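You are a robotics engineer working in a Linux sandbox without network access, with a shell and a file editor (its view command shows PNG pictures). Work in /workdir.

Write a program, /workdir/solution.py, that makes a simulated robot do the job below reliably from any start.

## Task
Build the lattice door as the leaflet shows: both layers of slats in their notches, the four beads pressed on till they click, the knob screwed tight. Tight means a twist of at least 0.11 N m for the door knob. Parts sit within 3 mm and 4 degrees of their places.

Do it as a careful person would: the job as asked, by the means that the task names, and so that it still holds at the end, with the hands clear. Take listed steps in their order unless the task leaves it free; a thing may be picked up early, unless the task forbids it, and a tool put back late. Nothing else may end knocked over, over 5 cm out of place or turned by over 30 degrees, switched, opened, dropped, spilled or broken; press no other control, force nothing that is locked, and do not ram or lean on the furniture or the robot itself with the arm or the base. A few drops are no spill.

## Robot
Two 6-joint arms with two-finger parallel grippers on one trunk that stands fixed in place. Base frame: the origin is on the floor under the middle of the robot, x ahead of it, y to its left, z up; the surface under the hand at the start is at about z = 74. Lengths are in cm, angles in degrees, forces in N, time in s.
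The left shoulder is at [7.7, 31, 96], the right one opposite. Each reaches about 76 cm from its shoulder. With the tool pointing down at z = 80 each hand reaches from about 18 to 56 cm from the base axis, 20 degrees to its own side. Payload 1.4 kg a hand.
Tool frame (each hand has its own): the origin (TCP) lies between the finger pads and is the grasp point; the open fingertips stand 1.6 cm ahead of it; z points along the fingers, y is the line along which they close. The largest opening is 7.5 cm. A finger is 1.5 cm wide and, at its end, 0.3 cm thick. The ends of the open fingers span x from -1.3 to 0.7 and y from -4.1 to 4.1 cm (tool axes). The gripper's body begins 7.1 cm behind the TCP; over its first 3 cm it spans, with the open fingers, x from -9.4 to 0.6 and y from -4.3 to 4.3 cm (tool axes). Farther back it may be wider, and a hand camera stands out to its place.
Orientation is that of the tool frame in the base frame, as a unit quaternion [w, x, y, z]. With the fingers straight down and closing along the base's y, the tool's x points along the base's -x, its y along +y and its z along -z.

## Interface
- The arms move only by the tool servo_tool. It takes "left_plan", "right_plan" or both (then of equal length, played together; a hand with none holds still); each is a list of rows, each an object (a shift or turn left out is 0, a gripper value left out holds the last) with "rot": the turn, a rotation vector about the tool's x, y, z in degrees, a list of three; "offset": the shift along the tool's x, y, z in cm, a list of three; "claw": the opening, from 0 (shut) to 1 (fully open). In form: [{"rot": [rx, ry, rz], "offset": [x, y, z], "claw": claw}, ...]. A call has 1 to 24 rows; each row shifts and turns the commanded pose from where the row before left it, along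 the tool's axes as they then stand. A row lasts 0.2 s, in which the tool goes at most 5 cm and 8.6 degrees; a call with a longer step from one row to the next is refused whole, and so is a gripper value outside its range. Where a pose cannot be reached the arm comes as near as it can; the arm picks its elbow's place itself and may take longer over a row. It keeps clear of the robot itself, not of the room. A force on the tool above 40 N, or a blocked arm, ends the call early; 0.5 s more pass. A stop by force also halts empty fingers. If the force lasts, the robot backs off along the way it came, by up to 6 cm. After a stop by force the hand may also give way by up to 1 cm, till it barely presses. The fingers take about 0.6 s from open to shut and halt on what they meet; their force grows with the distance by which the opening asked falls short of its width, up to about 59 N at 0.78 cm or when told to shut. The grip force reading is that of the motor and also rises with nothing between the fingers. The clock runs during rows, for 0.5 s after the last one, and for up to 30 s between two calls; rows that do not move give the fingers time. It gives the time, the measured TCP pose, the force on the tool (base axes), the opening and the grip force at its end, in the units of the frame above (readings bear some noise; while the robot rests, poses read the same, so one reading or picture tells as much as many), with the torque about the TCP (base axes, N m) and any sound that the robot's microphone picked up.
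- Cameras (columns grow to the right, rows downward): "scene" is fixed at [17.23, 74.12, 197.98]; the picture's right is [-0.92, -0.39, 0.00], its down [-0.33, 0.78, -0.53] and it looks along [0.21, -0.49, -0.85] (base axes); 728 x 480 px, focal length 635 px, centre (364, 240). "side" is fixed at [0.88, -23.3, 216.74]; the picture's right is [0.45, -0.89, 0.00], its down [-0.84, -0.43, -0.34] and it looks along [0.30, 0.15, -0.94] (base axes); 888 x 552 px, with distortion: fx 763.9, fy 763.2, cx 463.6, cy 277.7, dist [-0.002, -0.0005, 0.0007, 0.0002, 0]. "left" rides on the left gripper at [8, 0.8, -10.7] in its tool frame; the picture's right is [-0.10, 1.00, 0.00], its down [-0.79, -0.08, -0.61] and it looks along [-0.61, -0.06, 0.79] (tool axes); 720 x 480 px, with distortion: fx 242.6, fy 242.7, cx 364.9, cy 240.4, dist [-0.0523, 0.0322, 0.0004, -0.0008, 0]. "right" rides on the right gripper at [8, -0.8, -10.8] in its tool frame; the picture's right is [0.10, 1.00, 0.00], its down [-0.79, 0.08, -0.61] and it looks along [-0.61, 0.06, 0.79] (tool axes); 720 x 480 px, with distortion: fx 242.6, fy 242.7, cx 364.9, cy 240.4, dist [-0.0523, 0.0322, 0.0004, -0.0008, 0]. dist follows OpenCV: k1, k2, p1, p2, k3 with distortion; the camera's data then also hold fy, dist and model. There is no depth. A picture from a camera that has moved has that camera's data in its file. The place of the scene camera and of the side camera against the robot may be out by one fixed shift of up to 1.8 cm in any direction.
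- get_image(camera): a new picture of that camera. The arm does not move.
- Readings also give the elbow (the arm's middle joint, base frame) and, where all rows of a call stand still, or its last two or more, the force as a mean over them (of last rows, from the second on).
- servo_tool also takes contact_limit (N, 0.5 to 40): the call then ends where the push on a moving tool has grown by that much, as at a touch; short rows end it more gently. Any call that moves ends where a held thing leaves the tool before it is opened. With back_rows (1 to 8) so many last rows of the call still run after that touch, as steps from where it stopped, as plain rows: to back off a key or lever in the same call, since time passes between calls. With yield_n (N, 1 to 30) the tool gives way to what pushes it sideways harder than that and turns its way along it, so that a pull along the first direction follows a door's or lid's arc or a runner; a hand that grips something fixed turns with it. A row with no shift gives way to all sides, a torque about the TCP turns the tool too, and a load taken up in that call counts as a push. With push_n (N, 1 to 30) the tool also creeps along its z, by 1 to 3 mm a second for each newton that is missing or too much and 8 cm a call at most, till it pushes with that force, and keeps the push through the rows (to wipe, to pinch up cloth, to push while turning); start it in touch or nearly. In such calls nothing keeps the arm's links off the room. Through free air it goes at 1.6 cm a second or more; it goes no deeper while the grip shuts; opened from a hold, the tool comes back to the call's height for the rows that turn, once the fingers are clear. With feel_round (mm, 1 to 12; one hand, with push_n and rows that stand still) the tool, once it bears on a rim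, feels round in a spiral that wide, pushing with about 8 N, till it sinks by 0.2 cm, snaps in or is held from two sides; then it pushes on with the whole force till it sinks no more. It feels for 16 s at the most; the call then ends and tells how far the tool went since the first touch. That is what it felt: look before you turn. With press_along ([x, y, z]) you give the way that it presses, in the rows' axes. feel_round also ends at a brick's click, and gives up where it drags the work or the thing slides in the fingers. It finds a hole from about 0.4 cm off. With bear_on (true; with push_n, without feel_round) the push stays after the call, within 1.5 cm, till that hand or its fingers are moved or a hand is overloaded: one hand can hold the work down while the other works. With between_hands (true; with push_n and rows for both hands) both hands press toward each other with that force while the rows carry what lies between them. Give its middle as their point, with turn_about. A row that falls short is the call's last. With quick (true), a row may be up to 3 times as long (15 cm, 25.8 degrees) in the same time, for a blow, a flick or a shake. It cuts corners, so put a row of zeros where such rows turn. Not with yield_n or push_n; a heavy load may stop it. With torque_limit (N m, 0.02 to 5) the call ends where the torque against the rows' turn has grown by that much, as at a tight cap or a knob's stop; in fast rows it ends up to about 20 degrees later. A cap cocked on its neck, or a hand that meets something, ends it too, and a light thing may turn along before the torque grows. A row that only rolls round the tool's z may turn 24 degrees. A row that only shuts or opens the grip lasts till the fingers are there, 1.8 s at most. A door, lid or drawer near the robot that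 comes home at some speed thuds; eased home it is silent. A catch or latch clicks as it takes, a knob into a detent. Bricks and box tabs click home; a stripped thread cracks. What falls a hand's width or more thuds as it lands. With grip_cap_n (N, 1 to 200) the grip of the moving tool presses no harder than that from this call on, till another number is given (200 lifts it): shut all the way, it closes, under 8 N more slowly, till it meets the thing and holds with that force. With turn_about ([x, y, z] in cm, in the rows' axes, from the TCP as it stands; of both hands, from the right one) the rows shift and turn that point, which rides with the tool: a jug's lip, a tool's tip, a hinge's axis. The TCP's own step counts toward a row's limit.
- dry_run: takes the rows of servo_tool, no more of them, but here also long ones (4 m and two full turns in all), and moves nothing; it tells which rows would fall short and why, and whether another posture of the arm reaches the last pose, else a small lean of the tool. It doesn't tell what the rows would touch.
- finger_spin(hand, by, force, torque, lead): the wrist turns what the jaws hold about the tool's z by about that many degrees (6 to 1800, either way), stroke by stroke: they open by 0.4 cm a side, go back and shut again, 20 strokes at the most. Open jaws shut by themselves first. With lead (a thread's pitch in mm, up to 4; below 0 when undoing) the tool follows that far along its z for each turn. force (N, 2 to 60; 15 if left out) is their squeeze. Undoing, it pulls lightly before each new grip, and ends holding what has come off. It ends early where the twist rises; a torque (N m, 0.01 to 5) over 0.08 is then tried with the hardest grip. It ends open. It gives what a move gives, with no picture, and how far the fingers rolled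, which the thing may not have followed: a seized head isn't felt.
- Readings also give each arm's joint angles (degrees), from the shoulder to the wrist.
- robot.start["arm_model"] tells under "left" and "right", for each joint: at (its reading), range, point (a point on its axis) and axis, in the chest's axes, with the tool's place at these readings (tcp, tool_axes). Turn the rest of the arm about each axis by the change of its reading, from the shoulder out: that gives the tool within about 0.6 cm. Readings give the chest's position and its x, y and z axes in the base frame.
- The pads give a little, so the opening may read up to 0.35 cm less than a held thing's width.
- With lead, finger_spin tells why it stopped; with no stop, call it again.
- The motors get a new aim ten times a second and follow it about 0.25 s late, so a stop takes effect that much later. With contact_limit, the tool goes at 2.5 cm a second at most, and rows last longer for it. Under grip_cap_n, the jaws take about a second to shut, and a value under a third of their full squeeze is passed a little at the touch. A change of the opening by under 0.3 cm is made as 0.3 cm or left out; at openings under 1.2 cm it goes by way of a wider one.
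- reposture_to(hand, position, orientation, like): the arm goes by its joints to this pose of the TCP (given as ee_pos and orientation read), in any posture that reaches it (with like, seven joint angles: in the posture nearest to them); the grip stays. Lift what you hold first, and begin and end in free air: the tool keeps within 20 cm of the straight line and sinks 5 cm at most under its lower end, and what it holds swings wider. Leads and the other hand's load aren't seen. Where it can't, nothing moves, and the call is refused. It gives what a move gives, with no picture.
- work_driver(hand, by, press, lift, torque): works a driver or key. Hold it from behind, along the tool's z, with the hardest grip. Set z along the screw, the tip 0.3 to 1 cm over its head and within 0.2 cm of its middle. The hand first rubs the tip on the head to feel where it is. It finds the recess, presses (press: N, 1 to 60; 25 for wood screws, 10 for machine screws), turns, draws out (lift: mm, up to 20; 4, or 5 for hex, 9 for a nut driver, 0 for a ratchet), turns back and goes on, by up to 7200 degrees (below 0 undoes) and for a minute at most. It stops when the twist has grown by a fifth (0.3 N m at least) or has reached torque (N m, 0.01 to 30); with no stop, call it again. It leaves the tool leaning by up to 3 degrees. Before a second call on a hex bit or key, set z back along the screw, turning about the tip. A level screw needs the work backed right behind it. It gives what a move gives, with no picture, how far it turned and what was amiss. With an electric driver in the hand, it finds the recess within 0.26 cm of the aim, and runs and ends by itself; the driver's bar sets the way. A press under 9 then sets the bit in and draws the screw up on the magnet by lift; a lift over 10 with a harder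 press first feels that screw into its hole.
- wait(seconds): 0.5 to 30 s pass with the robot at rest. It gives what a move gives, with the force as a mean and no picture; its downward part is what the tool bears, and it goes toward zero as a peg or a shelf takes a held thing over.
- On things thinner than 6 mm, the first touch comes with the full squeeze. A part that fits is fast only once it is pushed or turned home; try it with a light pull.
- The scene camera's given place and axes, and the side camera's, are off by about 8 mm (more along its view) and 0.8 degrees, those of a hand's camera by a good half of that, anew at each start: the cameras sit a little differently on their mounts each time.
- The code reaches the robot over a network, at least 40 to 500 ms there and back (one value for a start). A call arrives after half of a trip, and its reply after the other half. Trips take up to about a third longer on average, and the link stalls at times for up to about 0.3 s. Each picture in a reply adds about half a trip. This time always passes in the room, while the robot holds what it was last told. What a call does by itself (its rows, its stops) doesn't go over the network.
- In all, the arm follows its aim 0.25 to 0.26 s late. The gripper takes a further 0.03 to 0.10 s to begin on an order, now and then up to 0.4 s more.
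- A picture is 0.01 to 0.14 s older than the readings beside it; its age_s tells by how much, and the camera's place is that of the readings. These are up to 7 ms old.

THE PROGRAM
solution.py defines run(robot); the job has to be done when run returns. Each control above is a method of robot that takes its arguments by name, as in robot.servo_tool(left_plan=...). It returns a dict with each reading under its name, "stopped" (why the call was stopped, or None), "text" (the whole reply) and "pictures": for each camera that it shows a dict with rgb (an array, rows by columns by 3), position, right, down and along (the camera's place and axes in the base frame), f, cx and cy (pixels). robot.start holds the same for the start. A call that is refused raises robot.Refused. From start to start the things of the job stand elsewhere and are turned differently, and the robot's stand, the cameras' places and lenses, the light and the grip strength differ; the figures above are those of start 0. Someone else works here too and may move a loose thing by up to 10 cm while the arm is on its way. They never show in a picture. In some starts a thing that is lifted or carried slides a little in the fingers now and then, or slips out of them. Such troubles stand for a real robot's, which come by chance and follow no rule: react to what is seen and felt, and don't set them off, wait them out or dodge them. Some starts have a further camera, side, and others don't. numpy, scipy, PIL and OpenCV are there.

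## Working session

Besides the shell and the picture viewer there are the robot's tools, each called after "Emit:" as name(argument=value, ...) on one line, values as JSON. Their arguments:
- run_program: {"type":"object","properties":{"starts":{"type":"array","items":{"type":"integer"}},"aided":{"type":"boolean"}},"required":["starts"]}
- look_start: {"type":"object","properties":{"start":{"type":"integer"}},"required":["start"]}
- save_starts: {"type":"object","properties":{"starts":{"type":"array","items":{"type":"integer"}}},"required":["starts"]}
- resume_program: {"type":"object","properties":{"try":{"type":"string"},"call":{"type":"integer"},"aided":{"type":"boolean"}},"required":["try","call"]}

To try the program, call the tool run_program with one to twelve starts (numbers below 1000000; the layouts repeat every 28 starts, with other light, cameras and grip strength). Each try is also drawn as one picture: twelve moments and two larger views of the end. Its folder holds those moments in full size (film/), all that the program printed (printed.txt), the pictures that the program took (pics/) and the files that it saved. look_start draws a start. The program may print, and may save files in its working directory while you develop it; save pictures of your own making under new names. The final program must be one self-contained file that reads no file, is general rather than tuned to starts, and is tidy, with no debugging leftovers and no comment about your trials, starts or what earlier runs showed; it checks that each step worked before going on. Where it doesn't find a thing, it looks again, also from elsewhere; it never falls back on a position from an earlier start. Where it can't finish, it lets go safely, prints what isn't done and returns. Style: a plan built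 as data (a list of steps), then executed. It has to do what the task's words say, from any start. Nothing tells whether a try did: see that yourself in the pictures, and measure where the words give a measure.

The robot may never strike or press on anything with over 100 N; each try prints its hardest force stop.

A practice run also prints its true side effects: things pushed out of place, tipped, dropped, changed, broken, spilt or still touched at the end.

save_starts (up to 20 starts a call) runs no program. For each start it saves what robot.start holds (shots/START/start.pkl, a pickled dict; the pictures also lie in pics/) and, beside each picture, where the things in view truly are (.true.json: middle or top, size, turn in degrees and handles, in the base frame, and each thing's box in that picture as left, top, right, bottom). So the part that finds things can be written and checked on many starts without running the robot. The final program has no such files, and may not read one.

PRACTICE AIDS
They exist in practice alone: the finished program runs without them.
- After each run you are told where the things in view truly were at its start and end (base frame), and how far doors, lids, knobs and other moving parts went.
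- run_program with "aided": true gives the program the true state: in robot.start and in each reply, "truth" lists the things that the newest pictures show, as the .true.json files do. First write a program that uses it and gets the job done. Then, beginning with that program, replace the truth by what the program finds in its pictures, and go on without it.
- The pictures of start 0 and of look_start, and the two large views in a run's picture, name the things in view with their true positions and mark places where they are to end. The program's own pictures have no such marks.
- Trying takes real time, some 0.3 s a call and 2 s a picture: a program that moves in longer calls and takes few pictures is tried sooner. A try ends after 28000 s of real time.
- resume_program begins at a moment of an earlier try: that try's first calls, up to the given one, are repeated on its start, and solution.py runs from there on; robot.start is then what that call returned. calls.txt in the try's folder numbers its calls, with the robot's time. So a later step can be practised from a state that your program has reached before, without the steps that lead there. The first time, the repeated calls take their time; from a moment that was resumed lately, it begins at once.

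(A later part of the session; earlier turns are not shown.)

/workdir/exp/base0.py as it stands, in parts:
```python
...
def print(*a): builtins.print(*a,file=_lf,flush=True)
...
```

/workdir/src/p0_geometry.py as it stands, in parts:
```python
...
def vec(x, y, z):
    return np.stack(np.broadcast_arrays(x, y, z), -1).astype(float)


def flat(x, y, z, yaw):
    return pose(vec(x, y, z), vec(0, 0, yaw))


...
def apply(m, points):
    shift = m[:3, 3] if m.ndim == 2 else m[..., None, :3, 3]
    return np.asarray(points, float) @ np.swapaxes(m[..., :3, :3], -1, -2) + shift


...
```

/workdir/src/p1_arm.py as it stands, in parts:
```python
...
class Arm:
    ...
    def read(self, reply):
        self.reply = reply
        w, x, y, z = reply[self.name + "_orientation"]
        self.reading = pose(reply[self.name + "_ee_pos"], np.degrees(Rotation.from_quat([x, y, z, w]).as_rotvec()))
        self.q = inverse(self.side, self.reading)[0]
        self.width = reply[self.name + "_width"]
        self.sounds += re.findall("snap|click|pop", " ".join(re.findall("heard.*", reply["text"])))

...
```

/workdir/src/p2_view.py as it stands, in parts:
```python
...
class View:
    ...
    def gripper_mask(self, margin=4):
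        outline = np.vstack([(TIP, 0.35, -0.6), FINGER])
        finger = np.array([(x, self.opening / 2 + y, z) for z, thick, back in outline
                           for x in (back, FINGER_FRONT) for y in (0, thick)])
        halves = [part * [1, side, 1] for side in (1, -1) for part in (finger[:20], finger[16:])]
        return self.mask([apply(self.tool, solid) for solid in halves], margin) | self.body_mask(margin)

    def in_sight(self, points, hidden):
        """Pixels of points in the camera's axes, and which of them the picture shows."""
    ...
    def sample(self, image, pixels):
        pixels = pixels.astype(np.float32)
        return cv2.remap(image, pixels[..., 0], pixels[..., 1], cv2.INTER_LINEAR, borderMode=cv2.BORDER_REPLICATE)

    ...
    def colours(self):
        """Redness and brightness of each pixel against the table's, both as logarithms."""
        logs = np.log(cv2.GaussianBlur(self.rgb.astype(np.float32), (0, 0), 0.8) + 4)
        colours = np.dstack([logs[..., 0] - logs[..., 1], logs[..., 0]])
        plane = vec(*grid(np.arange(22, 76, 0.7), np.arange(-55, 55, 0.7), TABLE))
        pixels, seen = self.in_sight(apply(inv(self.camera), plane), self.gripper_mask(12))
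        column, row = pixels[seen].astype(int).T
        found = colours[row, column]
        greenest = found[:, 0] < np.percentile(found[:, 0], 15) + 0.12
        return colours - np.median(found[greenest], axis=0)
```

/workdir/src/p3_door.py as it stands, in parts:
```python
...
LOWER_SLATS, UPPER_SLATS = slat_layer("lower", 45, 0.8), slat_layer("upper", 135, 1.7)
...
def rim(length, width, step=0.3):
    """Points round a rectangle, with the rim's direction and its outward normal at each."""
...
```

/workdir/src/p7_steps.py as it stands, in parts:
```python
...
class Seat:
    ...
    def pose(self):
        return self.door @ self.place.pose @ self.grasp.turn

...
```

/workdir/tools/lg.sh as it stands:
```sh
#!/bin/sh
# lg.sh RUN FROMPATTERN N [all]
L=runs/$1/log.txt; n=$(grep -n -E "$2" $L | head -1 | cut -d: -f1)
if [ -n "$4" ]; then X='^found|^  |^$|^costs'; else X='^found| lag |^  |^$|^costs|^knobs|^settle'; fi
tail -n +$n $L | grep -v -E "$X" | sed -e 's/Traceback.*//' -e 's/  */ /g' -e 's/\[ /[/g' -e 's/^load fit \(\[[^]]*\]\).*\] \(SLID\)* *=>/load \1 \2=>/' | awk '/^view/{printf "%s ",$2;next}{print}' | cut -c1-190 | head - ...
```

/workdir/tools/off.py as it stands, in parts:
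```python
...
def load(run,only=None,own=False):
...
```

```bash
cd /workdir; for r in 028_start14 028_start2; do grep -E "^(===== (long|short) bead|near pin|far |press|TROUBLE|settled)" runs/$r/log.txt | sed -n '/===== long bead/,$p' | sed -e 's/  */ /g' -e 's/\[ /[/g' -e 's/Traceback.*//' | cut -c1-120 | head -64; done
```

```text
===== long bead [0. 10.] long bead [64.19 -34.67] 2.80 right [4.7 0. 1.72 -0. 30. -0. ]
settled [-0.03 0.07 0.12 -0.03 0.04 0.14]
near pin 0.00 0.00 [-0.05 -0.04 0.2 -0.03 -0.13 0.88]
far on rim [0.05 -0.03 0.07 0.06 -0.06 0.53]
far swayed 2 [-0.11 -0.03 0.04 -0.11 -0.11 0.07]
press 3 [-0.17 -0.02 -0.42 -0.09 0.11 0.09] [0.3, 0.4, 7.1] []
press 10 [-0.04 0.08 -0.32 0.08 0.39 0.06] [2.2, 1.1, 12.4] []
press 15 [0.16 0.09 -0.2 -0.03 0.36 0.08] [0.7, -0.5, 18.1] []
press 20 [0.45 0.03 -0.08 0.03 0.98 0.01] [-0.9, -1.4, 21.2] ['snap']
press 24 [0.76 0.11 0.06 -0.01 1.58 -0.04] [0.5, 0.3, 25.9] ['snap']
===== long bead [-0. -10.] long bead [43.07 32.93] 0.77 left [4.31 0. 1.72 -0. 10. -0. ]
settled [-0. 0.01 -0.04 0. 0.01 -0.02]
near pin 0.00 0.00 [-0.05 0.07 0.22 -0.04 0.13 0.88]
far on rim [0.07 0.02 0.1 0.08 0.06 0.62]
far swayed 2 [-0.07 0.04 0.03 -0.07 0.09 0.18]
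press 3 [-0.06 -0.04 -0.4 -0.23 -0.14 -0.02] [-0.2, 0.6, 6.7] []
press 10 [-0.03 0. -0.31 -0.25 0.22 -0.01] [-0.8, -1.5, 13.2] []
press 15 [0. 0. -0.26 -0.15 0.26 -0.01] [-0.4, -0.7, 17.8] []
press 20 [0.05 0.06 -0.14 -0.18 0.62 -0.11] [1.0, -0.1, 22.6] ['snap']
press 24 [0.3 0.07 -0.03 -0.31 0.94 -0.09] [-0.2, -0.4, 26.7] ['snap']
===== short bead [-10. 0.] short bead [35.02 49.45] 0.72 left [1.86 0. 1.72 -0. 10. -0. ]
TROUBLE press on one short bead 3], **how))
===== short bead [-10. 0.] short bead [37.69 44.8 ] 0.77 left [1.86 0. 1.72 -0. 10. -0. ]
settled [0.03 -0.02 0.07 0.03 0.02 0.07]
near pin 0.00 0.00 [0.12 -0.17 0.59 0.14 -0.16 1.34]
far on rim [0.17 -0.2 0.44 0.19 -0.19 1.14]
far swayed 2 [0.05 -0.23 0.63 0.05 -0.23 0.82]
far on rim [0.15 -0.16 0.46 0.16 -0.11 1.01]
far swayed 3.50 [-0.03 -0.17 0.31 -0.03 0.03 0.55]
settled [-0.06 0.03 0.27 -0.06 -0.02 0.32]
near pin 0.20 0.00 [-0.39 0.04 0.56 -0.36 0.04 1.48]
far on rim [-0.35 0.03 0.47 -0.33 0.03 1.27]
far swayed 2 [-0.39 0.01 0.66 -0.39 -0.02 0.94]
far on rim [-0.31 0.1 0.5 -0.29 0.11 1.17]
far swayed 3.50 [-0.41 0.01 0.6 -0.41 0.22 0.99]
settled [-0.14 0.14 0.19 -0.13 0.09 0.29]
near pin 0.00 0.20 [0.11 0.09 0.35 0.13 0.03 1.02]
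far on rim [0.15 0.13 -0.11 0.17 0.16 0.5 ]
far swayed 2 [0.01 0.02 0.01 0.01 -0. 0.11]
press 3 [0.08 0.02 -0.42 -0.12 -0.09 -0.03] [3.5, -1.2, 5.8] []
press 10 [0.15 0.04 -0.36 -0.2 0.05 -0.02] [-1.3, 0.0, 10.6] []
press 15 [0.16 0.07 -0.21 0.07 0.2 -0.15] [-1.6, 0.1, 17.0] ['snap']
press 20 [0.2 -0.01 -0.14 0.25 0.39 -0.04] [0.7, -0.4, 22.2] ['snap']
===== short bead [10. -0.] short bead [59.1 -44.26] 1.84 right [2.06 0. 1.72 -0. 20. -0. ]
settled [-0.1 0.01 0.07 -0.1 0.03 0.09]
near pin 0.00 0.00 [-0.06 -0. 0.29 -0.04 0.05 1.09]
far on rim [-0.04 0.03 -0.08 -0.03 0.02 0.59]
far swayed 2 [-0.1 0.05 -0.05 -0.1 0.05 0.1 ]
press 3 [-0.12 -0.33 -0.32 0.5 -0.4 0.67] [-2.5, -1.3, 5.5] []
press 10 [-0.05 -0.22 -0.16 0.18 -0.11 0.23] [0.3, -0.5, 12.1] ['snap']
press 15 [-0.05 -0.31 -0.1 0.21 -0.23 0.33] [1.2, 1.1, 17.9] ['snap']
settled [-0.03 -0.02 0.15 -0.03 -0.01 0.15]
===== long bead [0. 10.] long bead [56.33 -37.59] 0.90 right [4.31 0. 1.72 -0. 10. -0. ]
settled [0.05 0.04 -0.02 0.05 0.03 -0.03]
near pin 0.00 0.00 [-0.01 -0.03 0.24 0. -0.05 0.92]
far on rim [0.11 0.01 0.08 0.12 0.02 0.57]
far swayed 2 [0.02 -0.04 0.03 0.02 -0.06 0.04]
press 3 [0.05 -0.12 -0.35 -0.15 0.12 0.3 ] [0.2, 0.4, 3.6] []
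press 10 [0.13 -0.16 -0.22 -0.11 0.23 0.3 ] [1.1, -0.1, 11.2] []
press 15 [0.15 -0.16 -0.15 -0.13 0.48 0.3 ] [0.0, 1.7, 15.4] []
press 20 [0.25 -0.25 -0.01 -0.04 0.09 0.4 ] [-2.2, 2.4, 21.0] []
press 24 [0.27 -0.17 0.09 -0.13 0.48 0.3 ] [0.0, 0.4, 23.5] ['snap']
press 28 [0.51 -0.14 0.23 -0.05 0.7 0.25] [0.8, -1.5, 26.7] ['snap']
===== long bead [-0. -10.] long bead [53.38 37.43] 2.98 left [4.7 0. 1.72 -0. 30. -0. ]
settled [-0.04 0.05 0.04 -0.04 0.1 0.07]
near pin 0.00 0.00 [0.04 0.02 0.24 0.06 0.08 0.87]
far on rim [0.05 0.08 0.11 0.07 0.16 0.66]
far swayed 2 [0.01 0.01 0.04 0.01 0. 0.07]
press 3 [0.22 -0.03 -0.38 -0.02 0.74 0.26] [1.3, -0.7, 4.1] []
press 10 [0.4 -0.11 -0.2 -0.04 1.21 0.23] [0.9, 0.8, 10.4] []
press 15 [0.56 -0.09 -0.08 -0.31 1.05 0.29] [1.2, 0.2, 15.1] []
press 20 [0.81 -0.13 0.08 -0.37 1.65 0.42] [-1.3, 0.0, 19.2] []
press 24 [1.16 -0.18 0.26 -0.34 2.26 0.46] [-1.2, 0.8, 23.9] ['snap']
TROUBLE press on one long bead n(bench)
press 3 [0.28 0.13 -0.3 0.01 0.77 -0.05] [5.7, -3.0, 5.1] ['snap']
===== short bead [-10. 0.] short bead [63.81 -47.97] 7.04 right [5.7 0. 1.72 -0. 45. -0. ]
settled [-0.12 -0.04 0.03 -0.12 -0.14 0.08]
near pin 0.00 0.00 [-0.13 -0.09 0.94 -0.1 -0.17 1.78]
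far on rim [-0.09 -0.15 0.73 -0.06 -0.32 1.54]
far swayed 2 [-0.26 -0.18 0.53 -0.26 -0.27 0.85]
far on rim [-0.2 -0.29 0.53 -0.18 -0.44 1.22]
far swayed 3.50 [-0.35 -0.17 0.5 -0.35 -0.28 0.91]
settled [-0.09 -0.04 0.12 -0.09 -0.04 0.23]
near pin 0.20 0.00 [-0.14 0.07 0.83 -0.13 0.03 1.51]
far on rim [-0.05 -0.04 0.69 -0.04 -0.16 1.37]
far swayed 2 [-0.23 -0. 0.45 -0.23 0.01 0.68]
far on rim [-0.03 0.04 -0.12 -0.02 -0.01 0.42]
far swayed 3.50 [-0.05 0.06 0.01 -0.05 0.15 0.26]
press 3 [0.05 0.08 -0.36 0.01 0.02 -0.17] [0.8, 0.3, 4.3] []
press 10 [0.1 0.12 -0.21 -0.18 0.31 -0.02] [-2.7, -0.6, 11.9] []
press 15 [0.17 0.12 -0.07 -0.25 0.53 -0.02] [-1.2, 0.4, 15.7] ['snap']
press 20 [0.21 0.07 0.02 -0.44 0.36 -0. ] [0.8, 1.4, 21.1] ['snap']
===== short bead [10. -0.] short bead [62.64 43.03] 2.15 left [2.16 0. 1.72 -0. 25. -0. ]
settled [0.04 -0.02 0.08 0.04 -0.07 0.02]
near pin 0.00 0.00 [0.02 0.02 0.29 0.03 -0.01 0.96]
far on rim [0.14 0.08 -0.02 0.15 0.12 0.51]
far swayed 2 [0.03 -0.05 0.08 0.03 -0.03 0.15]
press 3 [0.2 -0.03 -0.41 0.18 0.61 0.12] [-2.0, 0.1, 3.6] []
press 10 [0.25 -0.08 -0.27 0.18 0.61 0.12] [0.0, 0.3, 11.4] []
press 15 [0.32 -0.12 -0.11 0.02 0.41 0.14] [1.9, -0.9, 15.6] ['snap']
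press 20 [0.35 -0.07 -0.02 0.17 0.61 0.01] [1.2, -1.4, 19.7] ['snap']
TROUBLE screw the knob tight it__
TROUBLE screw the knob tight 
TROUBLE screw the knob tight it__
TROUBLE screw the knob tight it__
TROUBLE screw the knob tight cent call last):
TROUBLE screw the knob tight cent call last):
```

```bash
cd /workdir; tools/lg.sh 028_start2 '===== knob' 300 all | grep -v -E "^(right|settled)" | cut -c1-175 | sed -e 's/lag \[[^]]*\] \[[^]]*\]//' | head -90
```

```text
===== knob [-12.8 0. ] lying knob [43.95 43.57] 15.52 left [0.67 0. 2.05 3.14 0. -179.97] SPOT lying knob [39.5 32.5] -67.50
left t 1082 at [44.32 43. 83.04]  w 3.50 stops so far: 1
131 knob fit lying knob [0.15 -0.06 361.37] contrast 1.63 [3635, 4208, 4207, 3689, 3684, 3676, 4209]
left t 1084 at [44.53 42.84 77.86]  w 3.50 stops so far: 1
left t 1085 at [44.44 42.95 76.3 ]  w 3.50 stops so far: 1
left t 1086 at [44.41 42.95 76.3 ]  w 2.38 stops so far: 1
left t 1089 at [44.22 42.91 82.86]  w 0.00 stops so far: 1 | stopped in row 6 (left hand): the held thing left the tool; the commanded p
TROUBLE screw the knob tight it__
<run_path>.Trouble: stopped in row 6 (left hand): the held thing left the tool; the commanded pose is now the measured one
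left t 1090 at [44.22 42.91 82.87]  w 0.00 stops so far: 1
left t 1091 at [44.23 42.91 82.87]  w 3.50 stops so far: 1
left t 1092 at [44.23 42.91 82.87]  w 3.50 stops so far: 1
left t 1097 at [28.07 45. 95.02]  w 7.50 stops so far: 1
132 left t 1100 at [41.8 50.16 102.03]  w 7.50 stops so far: 1
133 left t 1103 at [42.13 23.98 101.95]  w 7.50 stops so far: 1
134 left t 1106 at [28.11 21.91 94.85]  w 7.50 stops so far: 1
135 left t 1108 at [28.09 3.87 94.9 ]  w 7.50 stops so far: 1
136 left t 1111 at [38. 3.76 100.66]  w 7.50 stops so far: 1
137 left t 1115 at [28.2 45. 94.82]  w 7.50 stops so far: 1
138 right t 1120 at [41.87 -50.13 101.81]  w 7.50 stops so far: 1
139 right t 1123 at [42.23 -23.98 101.8 ]  w 7.50 stops so far: 1
140 right t 1126 at [28.32 -22.12 94.89]  w 7.50 stops so far: 1
141 right t 1129 at [28.33 -4.08 95.04]  w 7.50 stops so far: 1
142 right t 1131 at [37.99 -3.97 100.52]  w 7.50 stops so far: 1
143 door search 0.85 1163 [43.77 1.15 73.95] 91.60
knobs [(8.1, array([41.64, 34.64]))]
knob fit lying knob [-0.42 0.08 67.79] contrast 1.55 [464, 1059, 1061, 1062, 971, 971, 973]
===== knob [-12.8 0. ] lying knob [41.22 34.72] 15.52 left [0.67 0. 2.05 3.14 0. -179.97] SPOT lying knob [39.5 30. ] 67.50
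left t 1142 at [41.41 35.36 83.24]  w 3.50 stops so far: 1
144 knob fit lying knob [-0.2 -0.03 2.98] contrast 1.65 [3387, 4086, 4083, 3492, 3494, 3495, 4084]
left t 1144 at [41.55 35.22 77.7 ]  w 3.50 stops so far: 1
left t 1145 at [41.59 35.23 76.19]  w 3.50 stops so far: 1
left t 1146 at [41.55 35.25 76.18]  w 2.35 stops so far: 1
left t 1148 at [41.33 35.16 82.69]  w 2.35 stops so far: 1
left t 1150 at [39.77 30.84 82.96]  w 2.35 stops so far: 1
left t 1151 at [39.91 30.81 77.26]  w 2.35 stops so far: 1
left t 1153 at [40.06 30.8 76.16]  w 2.35 stops so far: 1
left t 1154 at [40.09 30.81 76.1 ]  w 3.55 stops so far: 1
left t 1156 at [39.71 30.73 82.36]  w 3.55 stops so far: 1
===== knob [-12.8 0. ] lying knob [39.5 30. ] 15.52 left [0.67 0. 2.05 3.14 0. -179.97] SPOT lying knob [39.5 35. ] 90.00
left t 1158 at [39.78 30.68 82.78]  w 3.55 stops so far: 1
145 knob fit lying knob [0.22 -0.27 -0.05] contrast 1.63 [3616, 4176, 4176, 3563, 3566, 3565, 4175]
left t 1159 at [40.22 30.72 77.7 ]  w 3.55 stops so far: 1
left t 1161 at [40.21 30.69 76.28]  w 3.55 stops so far: 1
left t 1162 at [40.17 30.71 76.26]  w 2.35 stops so far: 1
left t 1164 at [39.96 30.61 82.67]  w 2.35 stops so far: 1
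left t 1166 at [39.46 35.61 83.1 ]  w 2.35 stops so far: 1
left t 1167 at [39.64 35.65 77.42]  w 2.35 stops so far: 1
left t 1169 at [39.61 35.71 76.27]  w 2.35 stops so far: 1
left t 1170 at [39.68 35.75 76.24]  w 3.55 stops so far: 1
left t 1172 at [39.41 35.68 82.51]  w 3.55 stops so far: 1
===== knob [-12.8 0. ] lying knob [39.5 35. ] 15.52 left [0.67 0. 2.05 3.14 0. -179.97] SPOT lying knob [39.5 40. ] 90.00
left t 1173 at [39.44 35.64 82.84]  w 3.55 stops so far: 1
146 knob fit lying knob [-0.02 -0.24 359.49] contrast 1.63 [3588, 4209, 4208, 3672, 3674, 3678, 4211]
left t 1175 at [39.88 35.7 77.78]  w 3.55 stops so far: 1
left t 1176 at [39.99 35.74 76.23]  w 3.55 stops so far: 1
left t 1178 at [39.96 35.73 76.18]  w 2.35 stops so far: 1
left t 1180 at [39.71 35.52 82.87]  w 2.35 stops so far: 1
left t 1181 at [39.74 40.68 83.36]  w 2.35 stops so far: 1
left t 1183 at [39.59 40.62 77.41]  w 2.35 stops so far: 1
left t 1184 at [39.59 40.72 76.18]  w 2.35 stops so far: 1
left t 1186 at [39.61 40.73 76.2 ]  w 3.55 stops so far: 1
left t 1187 at [39.47 40.71 82.58]  w 3.55 stops so far: 1
===== knob [-12.8 0. ] lying knob [39.5 40. ] 15.52 left [0.67 0. 2.05 3.14 0. -179.97] SPOT lying knob [39.5 35. ] 90.00
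left t 1189 at [39.54 40.62 82.96]  w 3.55 stops so far: 1
147 knob fit lying knob [-0.16 -0.07 359.32] contrast 1.64 [3644, 4302, 4303, 3703, 3712, 3709, 4305]
left t 1191 at [39.84 40.58 77.84]  w 3.55 stops so far: 1
left t 1192 at [39.73 40.55 76.31]  w 3.55 stops so far: 1
left t 1194 at [39.71 40.53 76.28]  w 2.35 stops so far: 1
left t 1195 at [39.55 40.44 82.67]  w 2.35 stops so far: 1
left t 1197 at [39.35 35.69 83.14]  w 2.35 stops so far: 1
left t 1198 at [39.68 35.78 77.53]  w 2.35 stops so far: 1
left t 1200 at [39.66 35.77 76.28]  w 2.35 stops so far: 1
left t 1201 at [39.66 35.78 76.28]  w 3.55 stops so far: 1
left t 1203 at [39.43 35.66 82.56]  w 3.55 stops so far: 1
===== knob [-12.8 0. ] lying knob [39.5 35. ] 15.52 left [0.67 0. 2.05 3.14 0. -179.97] SPOT lying knob [39.5 40. ] 90.00
left t 1205 at [39.41 35.61 82.89]  w 3.55 stops so far: 1
148 knob fit lying knob [-0.05 -0.15 -1.36] contrast 1.63 [3598, 4210, 4210, 3663, 3671, 3658, 4210]
left t 1206 at [39.79 35.73 77.78]  w 3.55 stops so far: 1
left t 1208 at [39.9 35.7 76.3]  w 3.55 stops so far: 1
left t 1209 at [39.89 35.71 76.27]  w 2.35 stops so far: 1
left t 1211 at [39.63 35.72 82.83]  w 2.35 stops so far: 1
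left t 1212 at [39.48 40.81 83.32]  w 2.35 stops so far: 1
left t 1214 at [39.58 40.87 77.54]  w 2.35 stops so far: 1
left t 1216 at [39.61 40.79 76.34]  w 2.35 stops so far: 1
left t 1217 at [39.6 40.8 76.32]  w 3.55 stops so far: 1
left t 1219 at [39.5 40.73 82.52]  w 3.55 stops so far: 1
===== knob [-12.8 0. ] lying knob [39.5 40. ] 15.52 left [0.67 0. 2.05 3.14 0. -179.97] SPOT lying knob [39.5 35. ] 90.00
left t 1220 at [39.58 40.67 82.83]  w 3.55 stops so far: 1
149 knob fit lying knob [-0.04 -0.08 357.98] contrast 1.64 [3682, 4336, 4339, 3750, 3759, 3757, 4340]
```

```bash
cd /workdir; tools/lg.sh 028_start2 '===== knob' 3000 all | grep -E "^=====|left the tool; the commanded p$|^knobs" | cut -c1-150 | sed -e 's/lag \[[^]]*\] \[[^]]*\]//' | tail -n +9; grep -h "stud costs" runs/028_start2/log.txt; grep -h -B4 "left the tool; the" runs/028_start*/log.txt | grep -E "^(left|right)" | cut -c1-60 | head -30
```

```text
===== knob [-12.8 0. ] lying knob [39.5 35. ] 15.52 left [0.67 0. 2.05 3.14 0. -179.97] SPOT lying knob [39.5 40. ] 90.00
===== knob [-12.8 0. ] lying knob [39.5 40. ] 15.52 left [0.67 0. 2.05 3.14 0. -179.97] SPOT lying knob [39.5 35. ] 90.00
knobs [(8.5, array([40.14, 34.84]))]
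===== knob [-12.8 0. ] lying knob [39.75 34.98] 15.52 left [0.67 0. 2.05 3.14 0. -179.97] SPOT lying knob [39.5 40. ] 90.00
===== knob [-12.8 0. ] lying knob [39.5 40. ] 15.52 left [0.67 0. 2.05 3.14 0. -179.97] SPOT lying knob [39.5 35. ] 90.00
===== knob [-12.8 0. ] lying knob [39.5 35. ] 15.52 left [0.67 0. 2.05 3.14 0. -179.97] SPOT lying knob [39.5 40. ] 90.00
knobs [(7.6, array([36.58, 26.3 ]))]
===== knob [-12.8 0. ] lying knob [36.23 26.25] 15.52 left [0.73 0. 2.05 3.14 -0. 179.97] SPOT lying knob [39.5 32.5] 90.00
===== knob [-12.8 0. ] lying knob [39.5 32.5] 15.52 left [0.67 0. 2.05 3.14 0. -179.97] SPOT lying knob [39.5 37.5] 90.00
===== knob [-12.8 0. ] lying knob [39.5 37.5] 15.52 left [0.73 0. 2.05 3.14 -0. 179.97] SPOT lying knob [39.5 32.5] 90.00
===== knob [-12.8 0. ] lying knob [39.5 32.5] 15.52 left [0.67 0. 2.05 3.14 0. -179.97] SPOT lying knob [39.5 37.5] 90.00
knobs []
knobs []
stud costs [0.47 0.45 0.44 0.43 0.42 0.42 0.43 0.44 0.44 0.46 0.49 0.53 0.58 0.65 0.75 0.89 1.14 1.63 2.55 4.1  2.01 1.25 0.92 0.73 0.62 0.54 0.49]
left t 860 at [33.31 50.48 76.02] lag [-0.07  0.07  0.29] [-
left t 862 at [33.12 50.4  82.87] lag [-0.26 -0.01  0.16] [ 
left t 864 at [39.83 41.14 83.19] lag [ 0.44 33.65 -0.33] [ 
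right t 485 at [ 52.82 -28.68  75.92] lag [0.17 0.05 0.2 ] [
right t 487 at [ 52.47 -28.63  82.15] lag [-0.19  0.11 -0.57
right t 490 at [ 48.79 -10.6   82.76] lag [ 3.97 -7.36 -0.86
left t 1084 at [44.53 42.84 77.86] lag [ 0.17 -0.03  0.33] [
left t 1085 at [44.44 42.95 76.3 ] lag [0.07 0.09 0.26] [-0.
left t 1086 at [44.41 42.95 76.3 ] lag [0.03 0.09 0.26] [-0.
left t 1089 at [44.22 42.91 82.86] lag [-0.15  0.05 -0.18] [
left t 1352 at [39.95 35.66 77.84] lag [ 0.27 -0.01  0.3 ] [
left t 1353 at [39.93 35.7  76.37] lag [0.25 0.03 0.33] [0.5
left t 1354 at [39.88 35.68 76.37] lag [0.2  0.01 0.33] [0.3
left t 1356 at [39.58 35.65 82.96] lag [-0.11 -0.02 -0.08] [
left t 1459 at [39.63 33.1  77.77] lag [0.   0.03 0.23] [0.4
left t 1460 at [39.82 33.13 76.23] lag [0.19 0.06 0.18] [0.4
left t 1461 at [39.77 33.12 76.2 ] lag [0.14 0.05 0.15] [0.2
left t 1464 at [39.37 33.07 82.84] lag [-0.26 -0.01 -0.21] [
```

```bash
cd /workdir; cat > tools/w2.py <<'E'
exec(open('tools/off.py').read())
ims=[]
for a in sys.argv[1:]:
    run,n=a.split(':');arms,V=load('runs/'+run,only=[int(n)],own=True);v=V[0]
    r=v.colours[...,0]
    c=cv2.applyColorMap(np.clip((r+.2)/1.4*255,0,255).astype(np.uint8),cv2.COLORMAP_JET)
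    cl=np.zeros_like(c);cl[(r>.27)&(r<.68)]=(0,220,255);cl[r>=.68]=(0,0,160)
    ims.append(cv2.resize(np.hstack([v.rgb[...,::-1],cl]),None,fx=.7,fy=.7,interpolation=cv2.INTER_AREA))
cv2.imwrite('v/a.png',np.vstack(ims))
E
grep -n -E "^view|^=====" runs/028_start14/log.txt | grep -A5 "upper short" | head -8 | cut -c1-50;  grep -n -E "^view|^=====" runs/028_start2/log.txt | grep -A5 "upper medium" | head -8| cut -c1-50; python3 tools/w2.py 028_start14:92 028_start2:70
```

```text
524:===== upper short slat [-5.66 -5.66] short sla
526:view 80 right
532:view 81 right
536:view 82 right
556:view 83 right
562:view 84 right
569:===== upper short slat [5.66 5.66] short slat 
572:view 85 left
418:===== upper medium slat [-2.83 -2.83] medium s
420:view 68 right
426:view 69 right
448:view 70 left
450:view 71 left
452:view 72 left
--
484:===== upper medium slat [-2.83 -2.83] medium s
```

View /workdir/v/a.png

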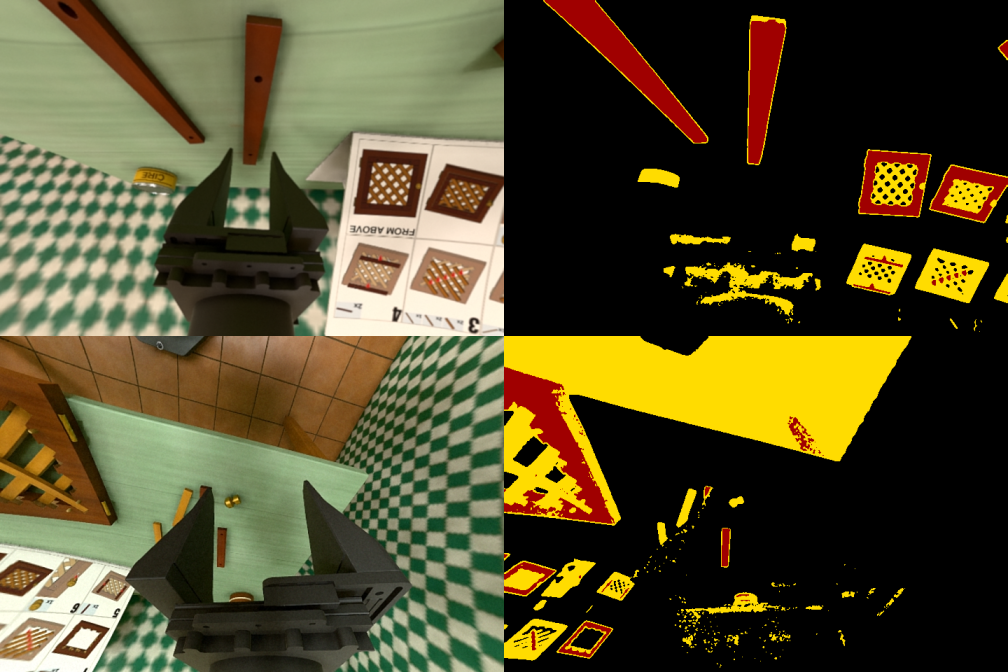

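```bash
cd /workdir; cat > tools/w3.py <<'E'
exec(open('tools/off.py').read())
for run in sys.argv[1:]:
    L=open(f'runs/{run}/log.txt').read().split('\n');ns=[]
    for i,l in enumerate(L):
        if l.startswith('view'):n=int(l.split()[1])
        if l.startswith('TRUTH upper short') or l.startswith('TRUTH upper medium'):ns.append((n,l))
    for n,l in ns[-2:]:
        v=load('runs/'+run,only=[n],own=True)[1][0]
        c=eval(l[l.index('frame')+6:l.rindex(']')+1]);yaw=float(l.split()[-1]);D=flat(c[0],c[1],74,yaw)@pose((-.35,0,0))
        def val(P):
            px,seen=v.in_sight(apply(inv(v.camera)@D,P),v.gripper_mask());return v.sample(v.colours,px[None])[0][seen]
        fr=val(rim(24.5,24.5)[0]+(0,0,2.6));sl=val(np.vstack([apply(p.pose,vec(np.linspace(-.35,.35,30)*p.kind.size[0],0,.9)) for p in UPPER_SLATS[:2]+LOWER_SLATS]))
        print(run,n,'frame red',np.percentile(fr[:,0],[10,50,90]),'bright',np.percentile(fr[:,1],[10,50,90]),'slat',np.percentile(sl[:,0],[10,50,90]),np.percentile(sl[:,1],[10,50,90]))
E
python3 tools/w3.py 028_start14 028_start2 026_start1 026_start4 026_start7 026_start9
```

```text
028_start14 84 frame red [0.63 0.7  0.79] bright [-0.65 -0.47 -0.23] slat [0.53 0.56 0.67] [-0.76 -0.07  0.14]
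028_start14 91 frame red [0.77 0.82 0.85] bright [-0.64 -0.5  -0.26] slat [0.56 0.58 0.61] [-0.32  0.07  0.21]
028_start2 96 frame red [0.69 0.74 0.8 ] bright [-0.42 -0.28 -0.12] slat [0.55 0.58 0.62] [-0.09  0.18  0.25]
028_start2 101 frame red [0.6  0.68 0.76] bright [-0.56 -0.41 -0.26] slat [0.54 0.58 0.66] [-0.68 -0.05  0.12]
026_start1 88 frame red [0.77 0.83 0.88] bright [-0.25 -0.18 -0.06] slat [0.57 0.61 0.66] [-0.51  0.01  0.21]
026_start1 92 frame red [0.76 0.78 0.82] bright [-0.61 -0.25 -0.08] slat [0.56 0.59 0.63] [-0.16  0.21  0.32]
026_start4 86 frame red [0.81 0.86 0.9 ] bright [-0.21 -0.14 -0.  ] slat [0.58 0.61 0.72] [-0.42  0.06  0.28]
026_start4 90 frame red [0.41 0.74 0.95] bright [-0.59  0.02  0.18] slat [0.56 0.59 0.71] [-0.32  0.25  0.38]
026_start7 73 frame red [0.77 0.83 0.87] bright [-0.26 -0.11  0.05] slat [0.56 0.59 0.63] [-0.2   0.11  0.31]
026_start7 77 frame red [0.52 0.72 0.92] bright [-0.43  0.12  0.21] slat [0.56 0.58 0.72] [-0.26  0.33  0.47]
026_start9 73 frame red [0.53 0.71 0.87] bright [-0.22 -0.02  0.22] slat [0.57 0.59 0.69] [-0.19  0.33  0.46]
026_start9 77 frame red [0.78 0.86 0.91] bright [-0.36 -0.21  0.07] slat [0.56 0.6  0.66] [-0.31  0.18  0.35]
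```

```bash
cd /workdir; sed -i 's/colours = np.dstack(\[logs\[..., 0\] - logs\[..., 1\], logs\[..., 0\]\])/colours = np.dstack([logs[..., 0] - logs[..., 1], logs[..., 0], logs[..., 1] - logs[..., 2]])/' src/p2_view.py; sed -i "s/'bright',np.percentile(fr\[:,1\],\[10,50,90\])/'yel',np.percentile(fr[:,2],[10,50,90]),np.percentile(fr[:,2]-fr[:,0],[10,50,90])/; s/np.percentile(sl\[:,1\],\[10,50,90\])/np.percentile(sl[:,2],[10,50,90]),np.percentile(sl[:,2]-sl[:,0],[10,50,90])/" tools/w3.py; python3 tools/w3.py 028_start14 028_start2 026_start1 026_start4 026_start7 026_start9 | sed 's/  */ /g'
```

```text
028_start14 84 frame red [0.63 0.7 0.79] yel [0.52 0.65 1.14] [-0.16 -0.04 0.38] slat [0.53 0.56 0.67] [1.11 1.36 1.97] [0.55 0.78 1.32]
028_start14 91 frame red [0.77 0.82 0.85] yel [0.89 1.13 1.4 ] [0.12 0.32 0.59] slat [0.56 0.58 0.61] [1.35 1.53 1.91] [0.77 0.96 1.3 ]
028_start2 96 frame red [0.69 0.74 0.8 ] yel [0.85 1.05 1.47] [0.15 0.32 0.66] slat [0.55 0.58 0.62] [1.39 1.67 2.01] [0.81 1.09 1.4 ]
028_start2 101 frame red [0.6 0.68 0.76] yel [0.38 0.65 1.22] [-0.31 -0.01 0.48] slat [0.54 0.58 0.66] [1.18 1.43 2.03] [0.62 0.85 1.39]
026_start1 88 frame red [0.77 0.83 0.88] yel [1.14 1.49 1.82] [0.36 0.64 0.95] slat [0.57 0.61 0.66] [1.47 1.71 1.98] [0.87 1.1 1.37]
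026_start1 92 frame red [0.76 0.78 0.82] yel [1.06 1.21 1.49] [0.3 0.43 0.68] slat [0.56 0.59 0.63] [1.25 1.77 2.09] [0.69 1.17 1.47]
026_start4 86 frame red [0.81 0.86 0.9 ] yel [0.91 1.35 1.67] [0.1 0.48 0.77] slat [0.58 0.61 0.72] [1.26 1.51 1.93] [0.67 0.88 1.29]
026_start4 90 frame red [0.41 0.74 0.95] yel [-0.18 0.21 1.46] [-0.64 -0.5 0.51] slat [0.56 0.59 0.71] [0.55 1.2 1.93] [-0.01 0.62 1.25]
026_start7 73 frame red [0.77 0.83 0.87] yel [0.73 1.23 1.71] [-0.03 0.4 0.85] slat [0.56 0.59 0.63] [1.15 1.37 1.97] [0.59 0.79 1.35]
026_start7 77 frame red [0.52 0.72 0.92] yel [-0.11 0.24 1.56] [-0.65 -0.48 0.63] slat [0.56 0.58 0.72] [0.57 1.19 1.88] [0. 0.63 1.22]
026_start9 73 frame red [0.53 0.71 0.87] yel [-0.07 0.25 1.59] [-0.59 -0.42 0.72] slat [0.57 0.59 0.69] [0.67 1.6 1.95] [0.07 0.96 1.34]
026_start9 77 frame red [0.78 0.86 0.91] yel [1.08 1.31 1.53] [0.28 0.43 0.63] slat [0.56 0.6 0.66] [1.38 1.68 1.98] [0.79 1.09 1.37]
```

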